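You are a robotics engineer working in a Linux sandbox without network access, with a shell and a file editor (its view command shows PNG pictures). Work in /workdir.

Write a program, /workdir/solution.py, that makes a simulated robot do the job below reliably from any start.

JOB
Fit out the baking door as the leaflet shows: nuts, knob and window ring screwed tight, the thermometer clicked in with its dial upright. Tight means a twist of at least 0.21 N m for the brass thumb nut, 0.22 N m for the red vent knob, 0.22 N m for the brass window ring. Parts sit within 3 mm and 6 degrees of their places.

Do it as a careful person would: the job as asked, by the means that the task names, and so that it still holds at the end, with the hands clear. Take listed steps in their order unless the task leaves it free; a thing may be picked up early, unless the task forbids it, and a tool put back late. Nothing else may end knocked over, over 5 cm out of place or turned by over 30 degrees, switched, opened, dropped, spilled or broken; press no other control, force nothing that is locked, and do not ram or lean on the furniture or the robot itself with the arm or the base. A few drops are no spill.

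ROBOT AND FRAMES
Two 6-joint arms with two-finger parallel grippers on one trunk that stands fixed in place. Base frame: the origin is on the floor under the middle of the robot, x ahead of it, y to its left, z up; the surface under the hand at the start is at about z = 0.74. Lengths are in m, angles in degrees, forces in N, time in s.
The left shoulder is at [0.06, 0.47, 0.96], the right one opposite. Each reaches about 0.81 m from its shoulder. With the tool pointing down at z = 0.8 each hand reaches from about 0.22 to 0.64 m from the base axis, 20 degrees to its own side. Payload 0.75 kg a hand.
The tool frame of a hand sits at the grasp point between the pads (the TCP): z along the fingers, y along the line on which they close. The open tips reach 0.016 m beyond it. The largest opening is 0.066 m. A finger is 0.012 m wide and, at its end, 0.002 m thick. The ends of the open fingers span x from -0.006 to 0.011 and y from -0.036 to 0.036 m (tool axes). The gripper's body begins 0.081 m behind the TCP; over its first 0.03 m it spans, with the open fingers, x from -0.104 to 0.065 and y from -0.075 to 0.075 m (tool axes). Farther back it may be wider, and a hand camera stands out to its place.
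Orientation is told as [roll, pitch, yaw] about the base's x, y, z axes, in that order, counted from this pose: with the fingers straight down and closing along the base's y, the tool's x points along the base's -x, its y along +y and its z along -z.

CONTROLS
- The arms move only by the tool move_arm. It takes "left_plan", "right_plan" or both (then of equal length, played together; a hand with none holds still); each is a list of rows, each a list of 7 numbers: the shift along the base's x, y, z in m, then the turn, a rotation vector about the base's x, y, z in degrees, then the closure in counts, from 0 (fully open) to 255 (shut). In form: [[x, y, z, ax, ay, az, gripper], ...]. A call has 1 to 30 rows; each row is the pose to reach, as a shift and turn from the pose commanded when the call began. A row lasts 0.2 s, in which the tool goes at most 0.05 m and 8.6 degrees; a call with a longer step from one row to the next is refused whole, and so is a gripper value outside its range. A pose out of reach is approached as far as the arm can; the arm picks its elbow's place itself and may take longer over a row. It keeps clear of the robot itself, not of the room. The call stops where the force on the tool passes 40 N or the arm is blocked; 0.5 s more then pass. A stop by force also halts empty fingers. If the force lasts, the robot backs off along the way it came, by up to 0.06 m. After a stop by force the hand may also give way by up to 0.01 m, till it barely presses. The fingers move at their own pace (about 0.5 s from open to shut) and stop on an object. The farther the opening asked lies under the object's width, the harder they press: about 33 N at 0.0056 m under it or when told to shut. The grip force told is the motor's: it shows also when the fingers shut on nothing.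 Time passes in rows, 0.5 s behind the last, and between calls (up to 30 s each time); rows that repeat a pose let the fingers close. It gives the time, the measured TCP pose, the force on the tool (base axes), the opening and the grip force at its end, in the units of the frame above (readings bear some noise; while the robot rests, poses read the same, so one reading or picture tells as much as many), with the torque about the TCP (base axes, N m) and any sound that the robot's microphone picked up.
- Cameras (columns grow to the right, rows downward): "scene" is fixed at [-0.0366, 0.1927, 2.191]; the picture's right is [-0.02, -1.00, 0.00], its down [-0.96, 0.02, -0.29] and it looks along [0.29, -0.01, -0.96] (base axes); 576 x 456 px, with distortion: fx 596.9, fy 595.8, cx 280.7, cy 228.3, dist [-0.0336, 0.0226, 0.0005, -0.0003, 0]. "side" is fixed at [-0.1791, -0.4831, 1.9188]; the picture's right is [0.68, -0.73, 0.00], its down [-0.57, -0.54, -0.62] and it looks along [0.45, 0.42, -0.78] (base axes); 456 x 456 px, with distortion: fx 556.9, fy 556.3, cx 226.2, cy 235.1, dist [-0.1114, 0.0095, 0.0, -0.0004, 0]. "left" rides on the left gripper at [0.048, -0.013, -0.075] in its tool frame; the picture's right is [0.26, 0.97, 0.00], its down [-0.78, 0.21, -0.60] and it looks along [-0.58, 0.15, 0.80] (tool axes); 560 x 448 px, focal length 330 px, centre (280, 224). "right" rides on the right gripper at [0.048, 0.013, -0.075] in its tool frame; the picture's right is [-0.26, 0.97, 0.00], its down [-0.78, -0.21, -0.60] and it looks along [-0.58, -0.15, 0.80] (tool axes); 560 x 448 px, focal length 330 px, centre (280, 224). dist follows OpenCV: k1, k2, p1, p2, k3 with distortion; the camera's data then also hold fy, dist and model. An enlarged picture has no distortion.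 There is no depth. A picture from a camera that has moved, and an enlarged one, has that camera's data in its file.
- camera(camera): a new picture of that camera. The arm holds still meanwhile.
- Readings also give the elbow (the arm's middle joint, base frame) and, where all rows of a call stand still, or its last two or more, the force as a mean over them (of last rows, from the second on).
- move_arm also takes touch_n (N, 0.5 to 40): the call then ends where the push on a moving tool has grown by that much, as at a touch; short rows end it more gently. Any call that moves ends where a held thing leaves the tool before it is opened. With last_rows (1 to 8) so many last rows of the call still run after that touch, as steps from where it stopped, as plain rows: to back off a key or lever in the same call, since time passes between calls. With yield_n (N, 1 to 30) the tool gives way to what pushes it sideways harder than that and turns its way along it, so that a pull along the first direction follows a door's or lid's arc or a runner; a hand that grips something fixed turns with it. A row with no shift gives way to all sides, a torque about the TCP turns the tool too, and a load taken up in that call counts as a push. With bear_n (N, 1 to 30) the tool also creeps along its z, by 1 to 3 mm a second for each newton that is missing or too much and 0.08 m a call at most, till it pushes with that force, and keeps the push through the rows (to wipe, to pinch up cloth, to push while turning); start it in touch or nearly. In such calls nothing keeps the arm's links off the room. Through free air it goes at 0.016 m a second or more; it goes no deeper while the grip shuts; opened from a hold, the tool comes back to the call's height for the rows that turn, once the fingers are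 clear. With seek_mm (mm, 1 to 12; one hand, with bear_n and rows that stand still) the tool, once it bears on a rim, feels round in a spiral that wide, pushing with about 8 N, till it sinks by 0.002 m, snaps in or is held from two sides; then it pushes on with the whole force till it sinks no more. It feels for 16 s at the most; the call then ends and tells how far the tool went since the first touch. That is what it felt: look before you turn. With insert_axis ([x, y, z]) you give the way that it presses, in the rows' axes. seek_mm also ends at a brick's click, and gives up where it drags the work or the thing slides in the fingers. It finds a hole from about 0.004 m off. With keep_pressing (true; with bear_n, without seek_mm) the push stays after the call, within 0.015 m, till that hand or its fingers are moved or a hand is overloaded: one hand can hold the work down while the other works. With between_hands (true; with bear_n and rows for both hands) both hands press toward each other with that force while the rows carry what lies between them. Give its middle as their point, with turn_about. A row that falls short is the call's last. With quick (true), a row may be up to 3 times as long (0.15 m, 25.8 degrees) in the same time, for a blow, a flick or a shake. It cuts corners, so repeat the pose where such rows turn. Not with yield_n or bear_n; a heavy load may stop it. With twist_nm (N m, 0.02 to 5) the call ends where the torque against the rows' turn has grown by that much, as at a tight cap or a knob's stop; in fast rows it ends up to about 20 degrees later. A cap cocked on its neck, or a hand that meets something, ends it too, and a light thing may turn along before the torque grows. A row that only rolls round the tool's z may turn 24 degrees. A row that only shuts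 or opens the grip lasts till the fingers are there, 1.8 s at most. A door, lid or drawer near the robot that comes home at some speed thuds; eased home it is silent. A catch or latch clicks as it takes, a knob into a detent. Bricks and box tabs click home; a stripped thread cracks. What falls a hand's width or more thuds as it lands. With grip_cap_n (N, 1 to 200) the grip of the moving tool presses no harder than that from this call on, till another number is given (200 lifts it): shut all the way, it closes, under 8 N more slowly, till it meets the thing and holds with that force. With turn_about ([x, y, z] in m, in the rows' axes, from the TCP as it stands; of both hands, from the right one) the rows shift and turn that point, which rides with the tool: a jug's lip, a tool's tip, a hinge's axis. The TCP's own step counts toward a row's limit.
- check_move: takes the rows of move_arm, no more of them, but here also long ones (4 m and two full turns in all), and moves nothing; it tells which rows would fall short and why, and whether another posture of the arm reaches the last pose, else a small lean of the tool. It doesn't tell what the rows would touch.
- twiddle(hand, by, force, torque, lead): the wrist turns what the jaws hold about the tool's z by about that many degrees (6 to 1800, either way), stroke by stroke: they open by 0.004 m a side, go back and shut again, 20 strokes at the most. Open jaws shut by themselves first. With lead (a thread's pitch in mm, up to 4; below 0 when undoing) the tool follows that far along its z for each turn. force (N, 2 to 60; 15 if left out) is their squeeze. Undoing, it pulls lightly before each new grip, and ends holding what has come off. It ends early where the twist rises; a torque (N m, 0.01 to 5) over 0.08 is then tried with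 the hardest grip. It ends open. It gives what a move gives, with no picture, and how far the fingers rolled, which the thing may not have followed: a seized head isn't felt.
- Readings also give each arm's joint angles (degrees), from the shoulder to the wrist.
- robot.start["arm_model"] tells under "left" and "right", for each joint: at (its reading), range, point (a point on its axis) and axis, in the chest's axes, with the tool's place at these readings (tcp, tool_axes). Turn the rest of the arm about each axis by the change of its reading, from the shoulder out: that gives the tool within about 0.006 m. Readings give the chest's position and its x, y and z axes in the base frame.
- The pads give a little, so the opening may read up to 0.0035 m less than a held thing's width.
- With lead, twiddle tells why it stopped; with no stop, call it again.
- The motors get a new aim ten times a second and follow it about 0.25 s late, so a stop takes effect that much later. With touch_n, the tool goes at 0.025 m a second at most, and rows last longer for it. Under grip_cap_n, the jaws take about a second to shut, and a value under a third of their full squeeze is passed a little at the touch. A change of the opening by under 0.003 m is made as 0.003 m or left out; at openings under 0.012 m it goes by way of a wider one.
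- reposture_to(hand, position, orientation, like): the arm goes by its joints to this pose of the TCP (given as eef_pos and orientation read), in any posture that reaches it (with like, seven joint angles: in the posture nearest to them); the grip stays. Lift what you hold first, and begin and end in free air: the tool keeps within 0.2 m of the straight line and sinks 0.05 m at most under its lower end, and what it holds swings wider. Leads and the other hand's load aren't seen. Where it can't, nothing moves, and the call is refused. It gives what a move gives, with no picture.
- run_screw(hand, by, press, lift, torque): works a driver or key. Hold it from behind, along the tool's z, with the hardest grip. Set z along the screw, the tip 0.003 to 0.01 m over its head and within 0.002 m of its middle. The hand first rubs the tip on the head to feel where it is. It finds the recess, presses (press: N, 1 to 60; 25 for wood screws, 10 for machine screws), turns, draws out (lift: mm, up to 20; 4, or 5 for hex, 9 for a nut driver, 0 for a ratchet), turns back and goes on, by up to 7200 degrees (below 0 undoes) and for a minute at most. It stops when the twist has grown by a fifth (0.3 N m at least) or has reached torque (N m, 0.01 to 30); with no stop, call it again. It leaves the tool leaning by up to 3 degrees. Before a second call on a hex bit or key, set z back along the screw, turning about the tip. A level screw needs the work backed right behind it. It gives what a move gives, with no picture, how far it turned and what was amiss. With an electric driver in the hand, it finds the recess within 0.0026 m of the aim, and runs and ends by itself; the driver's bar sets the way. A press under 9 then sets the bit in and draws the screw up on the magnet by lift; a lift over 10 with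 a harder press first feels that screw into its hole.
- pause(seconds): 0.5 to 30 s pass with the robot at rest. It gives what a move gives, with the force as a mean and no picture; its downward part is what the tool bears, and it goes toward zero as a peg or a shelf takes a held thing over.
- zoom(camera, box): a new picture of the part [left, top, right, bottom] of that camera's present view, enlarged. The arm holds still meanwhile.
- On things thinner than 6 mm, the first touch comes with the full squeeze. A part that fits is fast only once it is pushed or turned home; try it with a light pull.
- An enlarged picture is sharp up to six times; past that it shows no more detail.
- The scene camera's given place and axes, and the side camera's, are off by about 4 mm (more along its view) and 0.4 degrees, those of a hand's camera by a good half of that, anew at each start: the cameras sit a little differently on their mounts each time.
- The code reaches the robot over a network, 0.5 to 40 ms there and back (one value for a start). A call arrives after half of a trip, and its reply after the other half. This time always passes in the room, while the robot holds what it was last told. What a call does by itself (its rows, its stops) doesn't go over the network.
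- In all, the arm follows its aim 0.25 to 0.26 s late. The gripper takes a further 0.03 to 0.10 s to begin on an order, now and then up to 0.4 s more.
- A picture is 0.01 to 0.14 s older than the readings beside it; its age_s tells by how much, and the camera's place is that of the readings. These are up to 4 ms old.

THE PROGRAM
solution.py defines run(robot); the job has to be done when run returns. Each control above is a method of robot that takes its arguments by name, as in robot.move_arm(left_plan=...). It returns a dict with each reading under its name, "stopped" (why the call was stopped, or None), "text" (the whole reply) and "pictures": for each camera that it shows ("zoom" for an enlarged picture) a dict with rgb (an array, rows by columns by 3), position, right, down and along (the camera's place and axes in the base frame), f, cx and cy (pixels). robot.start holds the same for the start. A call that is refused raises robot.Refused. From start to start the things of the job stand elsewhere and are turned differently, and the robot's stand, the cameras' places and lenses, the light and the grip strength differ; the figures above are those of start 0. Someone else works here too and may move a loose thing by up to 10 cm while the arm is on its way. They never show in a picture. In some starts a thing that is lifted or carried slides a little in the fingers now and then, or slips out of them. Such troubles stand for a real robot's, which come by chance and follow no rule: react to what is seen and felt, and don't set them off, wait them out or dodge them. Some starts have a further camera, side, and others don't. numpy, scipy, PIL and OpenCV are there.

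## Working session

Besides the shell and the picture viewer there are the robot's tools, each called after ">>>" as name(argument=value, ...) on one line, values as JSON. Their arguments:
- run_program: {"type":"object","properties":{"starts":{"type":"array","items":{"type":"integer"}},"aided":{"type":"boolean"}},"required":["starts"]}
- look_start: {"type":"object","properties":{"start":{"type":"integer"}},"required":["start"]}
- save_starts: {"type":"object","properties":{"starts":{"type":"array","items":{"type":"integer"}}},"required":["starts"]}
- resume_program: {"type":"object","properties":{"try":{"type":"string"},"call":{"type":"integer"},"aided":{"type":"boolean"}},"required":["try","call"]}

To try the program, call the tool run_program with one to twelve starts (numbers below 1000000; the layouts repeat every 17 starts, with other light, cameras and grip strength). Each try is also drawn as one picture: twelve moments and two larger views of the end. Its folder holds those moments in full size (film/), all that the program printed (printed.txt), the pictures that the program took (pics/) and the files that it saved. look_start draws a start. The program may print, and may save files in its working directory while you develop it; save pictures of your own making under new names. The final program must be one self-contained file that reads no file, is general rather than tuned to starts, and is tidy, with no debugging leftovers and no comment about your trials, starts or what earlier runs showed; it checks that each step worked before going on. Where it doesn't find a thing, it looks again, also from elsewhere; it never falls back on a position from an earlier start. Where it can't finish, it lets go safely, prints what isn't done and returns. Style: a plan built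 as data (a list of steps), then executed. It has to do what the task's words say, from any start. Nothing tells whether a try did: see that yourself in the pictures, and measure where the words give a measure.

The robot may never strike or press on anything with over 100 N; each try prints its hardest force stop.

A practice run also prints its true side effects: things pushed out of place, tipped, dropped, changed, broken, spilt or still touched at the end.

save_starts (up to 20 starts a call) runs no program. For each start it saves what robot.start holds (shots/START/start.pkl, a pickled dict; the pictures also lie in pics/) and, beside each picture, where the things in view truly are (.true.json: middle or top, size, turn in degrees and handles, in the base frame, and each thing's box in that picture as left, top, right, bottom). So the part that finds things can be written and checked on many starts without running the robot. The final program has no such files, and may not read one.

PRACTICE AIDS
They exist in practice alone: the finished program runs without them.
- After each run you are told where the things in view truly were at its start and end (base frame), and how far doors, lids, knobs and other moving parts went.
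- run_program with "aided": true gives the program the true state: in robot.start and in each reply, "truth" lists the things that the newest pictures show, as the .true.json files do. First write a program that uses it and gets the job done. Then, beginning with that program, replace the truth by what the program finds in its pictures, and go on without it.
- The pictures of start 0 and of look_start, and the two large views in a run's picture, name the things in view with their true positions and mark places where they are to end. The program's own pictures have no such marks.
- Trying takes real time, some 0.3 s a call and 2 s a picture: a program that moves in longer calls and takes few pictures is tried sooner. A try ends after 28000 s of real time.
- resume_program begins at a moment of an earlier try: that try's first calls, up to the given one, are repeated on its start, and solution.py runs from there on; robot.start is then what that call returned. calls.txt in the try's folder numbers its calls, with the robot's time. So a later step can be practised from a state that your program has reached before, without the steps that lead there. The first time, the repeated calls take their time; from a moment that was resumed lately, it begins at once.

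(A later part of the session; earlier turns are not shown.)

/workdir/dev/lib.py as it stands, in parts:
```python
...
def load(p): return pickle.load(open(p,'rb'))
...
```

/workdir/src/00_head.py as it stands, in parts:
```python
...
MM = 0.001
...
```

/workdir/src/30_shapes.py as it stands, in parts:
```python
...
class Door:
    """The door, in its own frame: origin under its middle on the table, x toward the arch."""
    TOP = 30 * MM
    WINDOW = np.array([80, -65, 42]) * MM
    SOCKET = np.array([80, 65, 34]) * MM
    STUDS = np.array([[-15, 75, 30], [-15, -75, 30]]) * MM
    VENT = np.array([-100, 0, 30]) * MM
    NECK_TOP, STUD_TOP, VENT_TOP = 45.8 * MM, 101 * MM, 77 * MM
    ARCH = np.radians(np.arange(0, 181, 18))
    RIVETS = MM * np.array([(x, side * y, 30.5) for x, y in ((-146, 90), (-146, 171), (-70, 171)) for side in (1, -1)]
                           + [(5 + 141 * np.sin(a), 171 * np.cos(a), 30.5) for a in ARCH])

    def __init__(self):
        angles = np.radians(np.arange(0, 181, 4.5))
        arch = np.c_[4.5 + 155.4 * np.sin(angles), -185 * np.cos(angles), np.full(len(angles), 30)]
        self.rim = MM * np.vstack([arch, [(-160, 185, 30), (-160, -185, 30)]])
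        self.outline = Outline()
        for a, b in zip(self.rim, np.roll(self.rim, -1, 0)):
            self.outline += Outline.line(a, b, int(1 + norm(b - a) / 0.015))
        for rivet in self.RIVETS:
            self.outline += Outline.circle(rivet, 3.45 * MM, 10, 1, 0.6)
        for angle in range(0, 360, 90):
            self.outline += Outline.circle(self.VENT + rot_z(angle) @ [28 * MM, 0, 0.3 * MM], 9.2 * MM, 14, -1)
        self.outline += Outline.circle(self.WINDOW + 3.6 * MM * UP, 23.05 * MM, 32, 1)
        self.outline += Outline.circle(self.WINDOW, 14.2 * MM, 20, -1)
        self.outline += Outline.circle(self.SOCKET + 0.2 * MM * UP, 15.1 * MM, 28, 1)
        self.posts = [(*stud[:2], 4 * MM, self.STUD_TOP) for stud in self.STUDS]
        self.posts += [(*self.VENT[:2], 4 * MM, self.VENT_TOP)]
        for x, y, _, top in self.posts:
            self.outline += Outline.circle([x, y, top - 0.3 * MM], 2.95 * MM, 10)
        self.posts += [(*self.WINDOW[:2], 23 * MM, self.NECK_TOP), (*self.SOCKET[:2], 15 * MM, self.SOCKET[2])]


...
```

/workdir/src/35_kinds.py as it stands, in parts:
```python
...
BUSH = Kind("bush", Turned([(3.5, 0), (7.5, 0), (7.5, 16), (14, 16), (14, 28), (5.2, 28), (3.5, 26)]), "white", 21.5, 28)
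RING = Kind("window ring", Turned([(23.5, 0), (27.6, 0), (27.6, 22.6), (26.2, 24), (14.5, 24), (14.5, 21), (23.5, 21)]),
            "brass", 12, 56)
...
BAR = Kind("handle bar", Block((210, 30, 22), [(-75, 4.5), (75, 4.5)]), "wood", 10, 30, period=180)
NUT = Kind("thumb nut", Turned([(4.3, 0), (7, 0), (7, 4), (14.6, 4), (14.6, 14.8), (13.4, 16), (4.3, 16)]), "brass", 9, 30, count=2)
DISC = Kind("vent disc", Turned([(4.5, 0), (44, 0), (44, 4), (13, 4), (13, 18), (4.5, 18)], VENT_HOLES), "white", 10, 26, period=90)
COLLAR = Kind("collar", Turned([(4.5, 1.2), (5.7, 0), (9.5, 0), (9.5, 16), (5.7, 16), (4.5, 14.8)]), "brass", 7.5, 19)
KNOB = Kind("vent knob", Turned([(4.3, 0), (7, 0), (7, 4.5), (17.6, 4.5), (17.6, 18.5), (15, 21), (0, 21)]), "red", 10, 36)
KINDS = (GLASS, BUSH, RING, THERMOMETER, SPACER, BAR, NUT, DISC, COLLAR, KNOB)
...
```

View /tmp/m1.png

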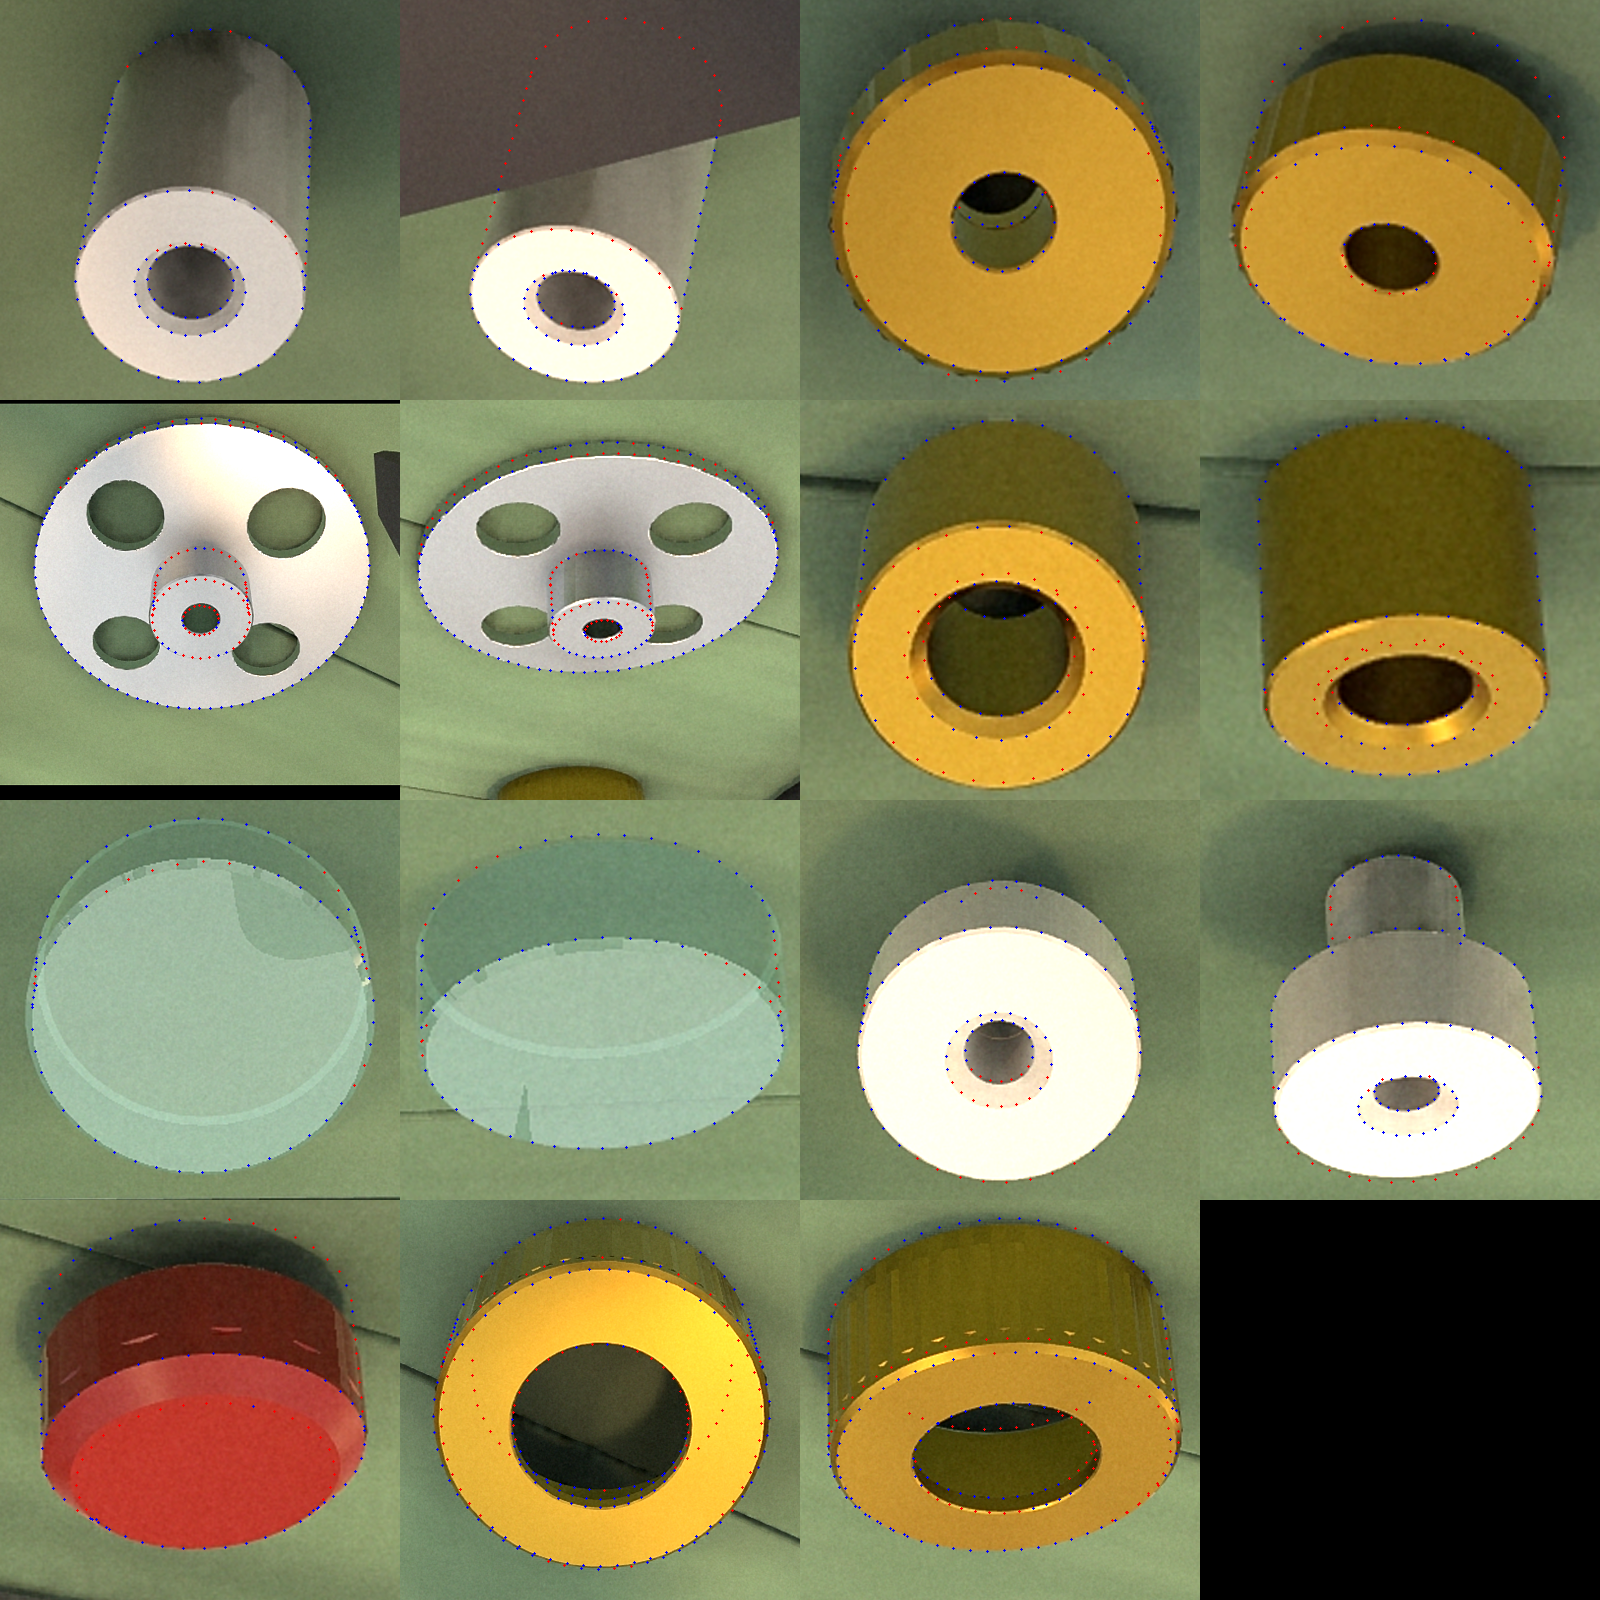

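```bash
cd /workdir; python3 - <<'E'
import re
p='src/30_shapes.py';s=open(p).read()
s=s.replace("TOP = 30 * MM","TOP = 32 * MM").replace("[80, -65, 42]","[80, -65, 44]").replace("[80, 65, 34]","[80, 65, 36]")
s=s.replace("[[-15, 75, 30], [-15, -75, 30]]","[[-15, 75, 32], [-15, -75, 32]]").replace("[-100, 0, 30]","[-100, 0, 32]")
s=s.replace("45.8 * MM, 101 * MM, 77 * MM","47.8 * MM, 102.8 * MM, 79 * MM").replace("30.5)","32.5)").replace("np.full(len(angles), 30)","np.full(len(angles), 32)")
s=s.replace("(-160, 185, 30), (-160, -185, 30)","(-160, 185, 32), (-160, -185, 32)")
open(p,'w').write(s)
p='src/35_kinds.py';s=open(p).read()
s=s.replace("[(23.5, 0), (27.6, 0), (27.6, 22.6), (26.2, 24), (14.5, 24), (14.5, 21), (23.5, 21)]","[(23.5, 0), (27.8, 0), (27.8, 22.6), (26.4, 24), (14.5, 24), (14.5, 15), (23.5, 15)]")
s=s.replace("(14.6, 4), (14.6, 14.8), (13.4, 16)","(15, 4), (15, 14.8), (13.8, 16)").replace("(17.6, 4.5), (17.6, 18.5), (15, 21)","(18, 4.5), (18, 18), (15, 21)")
open(p,'w').write(s)
E
grep -n "32\b" src/30_shapes.py | head -20; python3 - <<'E'
import json
for s in range(17):
    T=json.load(open(f'/workdir/shots/{s}/pics/000_scene.true.json'))['things']
    print(s,[(t['name'][:8],t['centre'],t['size'],t['yaw'],t['tilt'],t['foot_top_z']) for t in T if 'leaf' in t['name'] or 'therm' in t['name']])
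print({t['name'] for t in T})
E
sed -n 1,400p runs/006_start1/dev.txt | grep -n -A26 "===== thumb" | cut -c1-210
```

```text
36:        cv2.fillPoly(self.section, [np.round(self.profile / MM * 5 + [0, 5]).astype(np.int32)], 1)
87:    TOP = 32 * MM
90:    STUDS = np.array([[-15, 75, 32], [-15, -75, 32]]) * MM
91:    VENT = np.array([-100, 0, 32]) * MM
94:    RIVETS = MM * np.array([(x, side * y, 32.5) for x, y in ((-146, 90), (-146, 171), (-70, 171)) for side in (1, -1)]
95:                           + [(5 + 141 * np.sin(a), 171 * np.cos(a), 32.5) for a in ARCH])
99:        arch = np.c_[4.5 + 155.4 * np.sin(angles), -185 * np.cos(angles), np.full(len(angles), 32)]
100:        self.rim = MM * np.vstack([arch, [(-160, 185, 32), (-160, -185, 32)]])
108:        self.outline += Outline.circle(self.WINDOW + 3.6 * MM * UP, 23.05 * MM, 32, 1)
124:    CARRIAGE = np.vstack([rectangle(-31, 32, 8, 40, -50), rectangle(-31, 32, 8, 40, -81)])
0 [('oven the', [0.332, 0.56, 0.756], [0.054, 0.054, 0.065], 158.0, 64, [0.712, 0.799])]
1 [('oven the', [0.41, 0.666, 0.767], [0.054, 0.054, 0.065], 82.0, 90, [0.74, 0.794])]
2 [('oven the', [0.453, 0.382, 0.767], [0.054, 0.054, 0.065], -139.0, 90, [0.74, 0.794])]
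3 [('oven the', [0.352, 0.455, 0.767], [0.054, 0.054, 0.065], -10.0, 90, [0.74, 0.794]), ('leaflet', [0.697, 0.116, 0.873], [0.42, 0.193, 0.265], -93.0, 0, [0.74, 1.005])]
4 [('oven the', [0.451, 0.343, 0.767], [0.054, 0.054, 0.065], -65.0, 90, [0.74, 0.794]), ('leaflet', [0.76, 0.149, 0.873], [0.42, 0.193, 0.265], -92.0, 0, [0.74, 1.005])]
5 [('oven the', [0.395, 0.623, 0.767], [0.054, 0.054, 0.065], 89.0, 90, [0.74, 0.794])]
6 [('oven the', [0.291, 0.59, 0.767], [0.054, 0.054, 0.065], -146.0, 90, [0.74, 0.794])]
7 [('oven the', [0.382, 0.319, 0.767], [0.054, 0.054, 0.065], 96.0, 90, [0.74, 0.794]), ('leaflet', [0.758, -0.033, 0.873], [0.42, 0.193, 0.265], -90.0, 0, [0.74, 1.005])]
8 [('oven the', [0.278, 0.461, 0.767], [0.054, 0.054, 0.065], -141.0, 90, [0.74, 0.794])]
9 [('oven the', [0.412, 0.352, 0.767], [0.054, 0.054, 0.065], 70.0, 90, [0.74, 0.794])]
10 [('oven the', [0.39, 0.553, 0.767], [0.054, 0.054, 0.065], 179.0, 90, [0.74, 0.794]), ('leaflet', [0.748, 0.099, 0.873], [0.42, 0.193, 0.265], -86.0, 0, [0.74, 1.005])]
11 [('oven the', [0.46, 0.485, 0.778], [0.054, 0.054, 0.065], -90.0, 0, [0.746, 0.811])]
12 [('oven the', [0.395, 0.511, 0.756], [0.054, 0.054, 0.065], -48.0, 64, [0.71, 0.802])]
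13 [('oven the', [0.281, 0.308, 0.767], [0.054, 0.054, 0.065], 7.0, 90, [0.74, 0.794]), ('leaflet', [0.748, -0.003, 0.873], [0.42, 0.193, 0.265], -90.0, 0, [0.74, 1.005])]
14 [('oven the', [0.34, 0.45, 0.767], [0.054, 0.054, 0.065], 99.0, 90, [0.74, 0.794])]
15 [('oven the', [0.323, 0.528, 0.767], [0.054, 0.054, 0.065], 132.0, 90, [0.74, 0.794]), ('leaflet', [0.772, 0.123, 0.873], [0.42, 0.193, 0.265], -86.0, 0, [0.74, 1.005])]
16 [('oven the', [0.364, 0.413, 0.767], [0.054, 0.054, 0.065], -9.0, 90, [0.74, 0.794])]
{'red vent knob', 'long ceramic spacer', 'brass thumb nut', 'brass window ring', 'wooden handle bar', 'steel vent disc', 'oven thermometer', 'short brass collar', 'baking door', 'round sight glass', 'stepped ceramic bush'}
135:[134 181] ===== thumb nut 0.09623385122717765 165 0 165.0
136-[135 186]   swing 1 q [ -4.  -3. 129.  -0.  54.   1.] miss [-0.76  0.49 -3.17  0.18  0.57  0.45] fr [0.49 0.97 0.5  0.37 0.58 0.57]
137-[136 187]   glide l z 822.0 miss [-0.99 -1.53  0.71] [ 0.1  -0.21 -0.07] play [ 0.08  0.9   0.28  0.1  -0.19 -0.13] F [ 1.6 -0.8  4.4] w 65.9 
138-[137 187] locate ['thumb nut'] share 0.73 n 93 sc 0.55 d [-1.47 -0.45  2.6  -0.01 -0.25  0.12] p [342.53 449.55 742.6 ] tilt 0.2
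139-[138 189]   glide l z 781.7 miss [0.36 0.26 0.47] [-0.02 -0.24  0.  ] play [-0.08  0.96  0.25  0.1  -0.19 -0.13] F [ 1.4 -0.4  4.6] w 45.0 
140-[139 190]   glide l z 764.6 miss [-0.    0.49  0.9 ] [-0.   -0.34  0.02] play [ 0.08  0.99  0.24  0.1  -0.19  0.13] F [ 0.3 -0.5  3.8] w 45.0 
141-[140 191]   grip (0,) {'rows': 3} w 28.2 32.9
142-[141 193]   glide l z 885.7 miss [ 1.56 -0.15 -1.31] [-0.05  0.29 -0.15] play [-0.03 -0.79 -0.31 -0.1   0.19  0.13] F [-0.7 -1.  -6.8] w 28.2 
143-[142 195]   swing 1 q [-33.  14. 108.  -0.  60.  -4.] miss [ 1.66  0.59  4.31 -0.28 -0.31 -0.1 ] fr [0.49 0.97 0.5  0.37 0.58 0.57]
144-[143 196]   glide l z 876.3 miss [-0.12 -0.12 -1.81] [-0.2  -0.36 -0.  ] play [ 0.07  1.06  0.32 -0.1  -0.25  0.11] F [ 1.4 -1.8  3.9] w 28.2 
145-[144 196] locate ['thumb nut'] share 0.57 n 54 sc 0.63 d [ 0.76 -0.56 -3.55 -0.12 -2.51  0.07] p [381.15 264.62 853.74] tilt 2.1
146-[145 196] door left True [ 0.06  0.23 -0.88  0.04  0.08  0.01]
147-[146 198]   glide l z 844.0 miss [ 0.81 -0.78  1.36] [-0.07 -0.1  -0.03] play [ 0.07  1.08 -0.42 -0.1   0.31  0.11] F [-6.1  4.7 -0.6] w 28.2 
148-[147 198]   glide l z 844.0 miss [ 0.   -0.28  0.16] [-0.07 -0.1  -0.03] play [-0.07  1.05 -0.42 -0.1   0.31  0.11] F [-6.6  4.3 -1.3] w 28.2 
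149-[148 200]   glide l z 840.8 miss [-2.77  1.91 -1.24] [0.38 0.33 0.16] play [-0.13  1.16 -0.25  0.09  0.21 -0.23] F [-3.5  1.5  1.7] w 28.2 
150-[149 201]   glide l z 839.1 miss [-3.56  2.09 -1.84] [0.54 0.82 0.18] play [-0.08  1.23  0.74  0.14  0.15 -0.35] F [ 2.7 -1.9 10.4] w 28.2 
151-[150 202]   glide l z 837.9 miss [-2.79  1.74 -2.79] [0.44 0.64 0.17] play [-0.08  1.35  0.67  0.14  0.57 -0.33] F [ 1.  -1.   6.6] w 28.2 
152-[151 202]   glide l z 837.7 miss [-2.7   1.52 -2.9 ] [0.36 0.69 0.08] play [-0.05  1.92  0.88  0.08  0.55 -0.15] F [ 5.9 -4.1 12.1] w 28.2 push
153-[152 203]   glide l z 837.6 miss [-2.7   1.52 -3.  ] [0.36 0.69 0.08] play [-0.05  2.46  1.13 -0.1   0.52 -0.15] F [ 6.  -3.9 17.5] w 28.2 push
154-[152 203] stopped at 12.609139215096876
155-[153 203] locate ['thumb nut'] share 0.49 n 46 sc 0.51 d [-0.22  0.   -0.51  1.74  2.75 -0.08] p [382.78 263.59 840.12] tilt 2.6
156-[154 210]   TEXT twiddle None |  | ['fingers rolled: 90.0\nstrokes: 2']
157-[154 210] twiddle 90 [-31.41  18.34 108.11  -1.74  58.19  87.51] [376.35 267.92 823.48] [-0.1  -0.12  0.03] 0.0446
158-[155 210] locate ['thumb nut'] share 0.24 n 25 sc 0.64 d [-1.67  1.89 -2.95  0.02 -0.01  0.06] p [381.03 265.38 837.66] tilt 0.8
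159-[156 244]   TEXT twiddle None |  | ['fingers rolled: 180.0\nstrokes: 3']
160-[156 244] twiddle 180 [-31.59  19.   106.44  -1.88  60.04 146.01] [377.37 265.07 826.26] [ 0.03  0.1  -0.02] 0.0646
161-[157 244] locate ['thumb nut'] share 0.50 n 60 sc 0.45 d [-0.86  1.5  -2.46  0.1   0.21 -0.27] p [381.85 264.98 838.15] tilt 0.5
```

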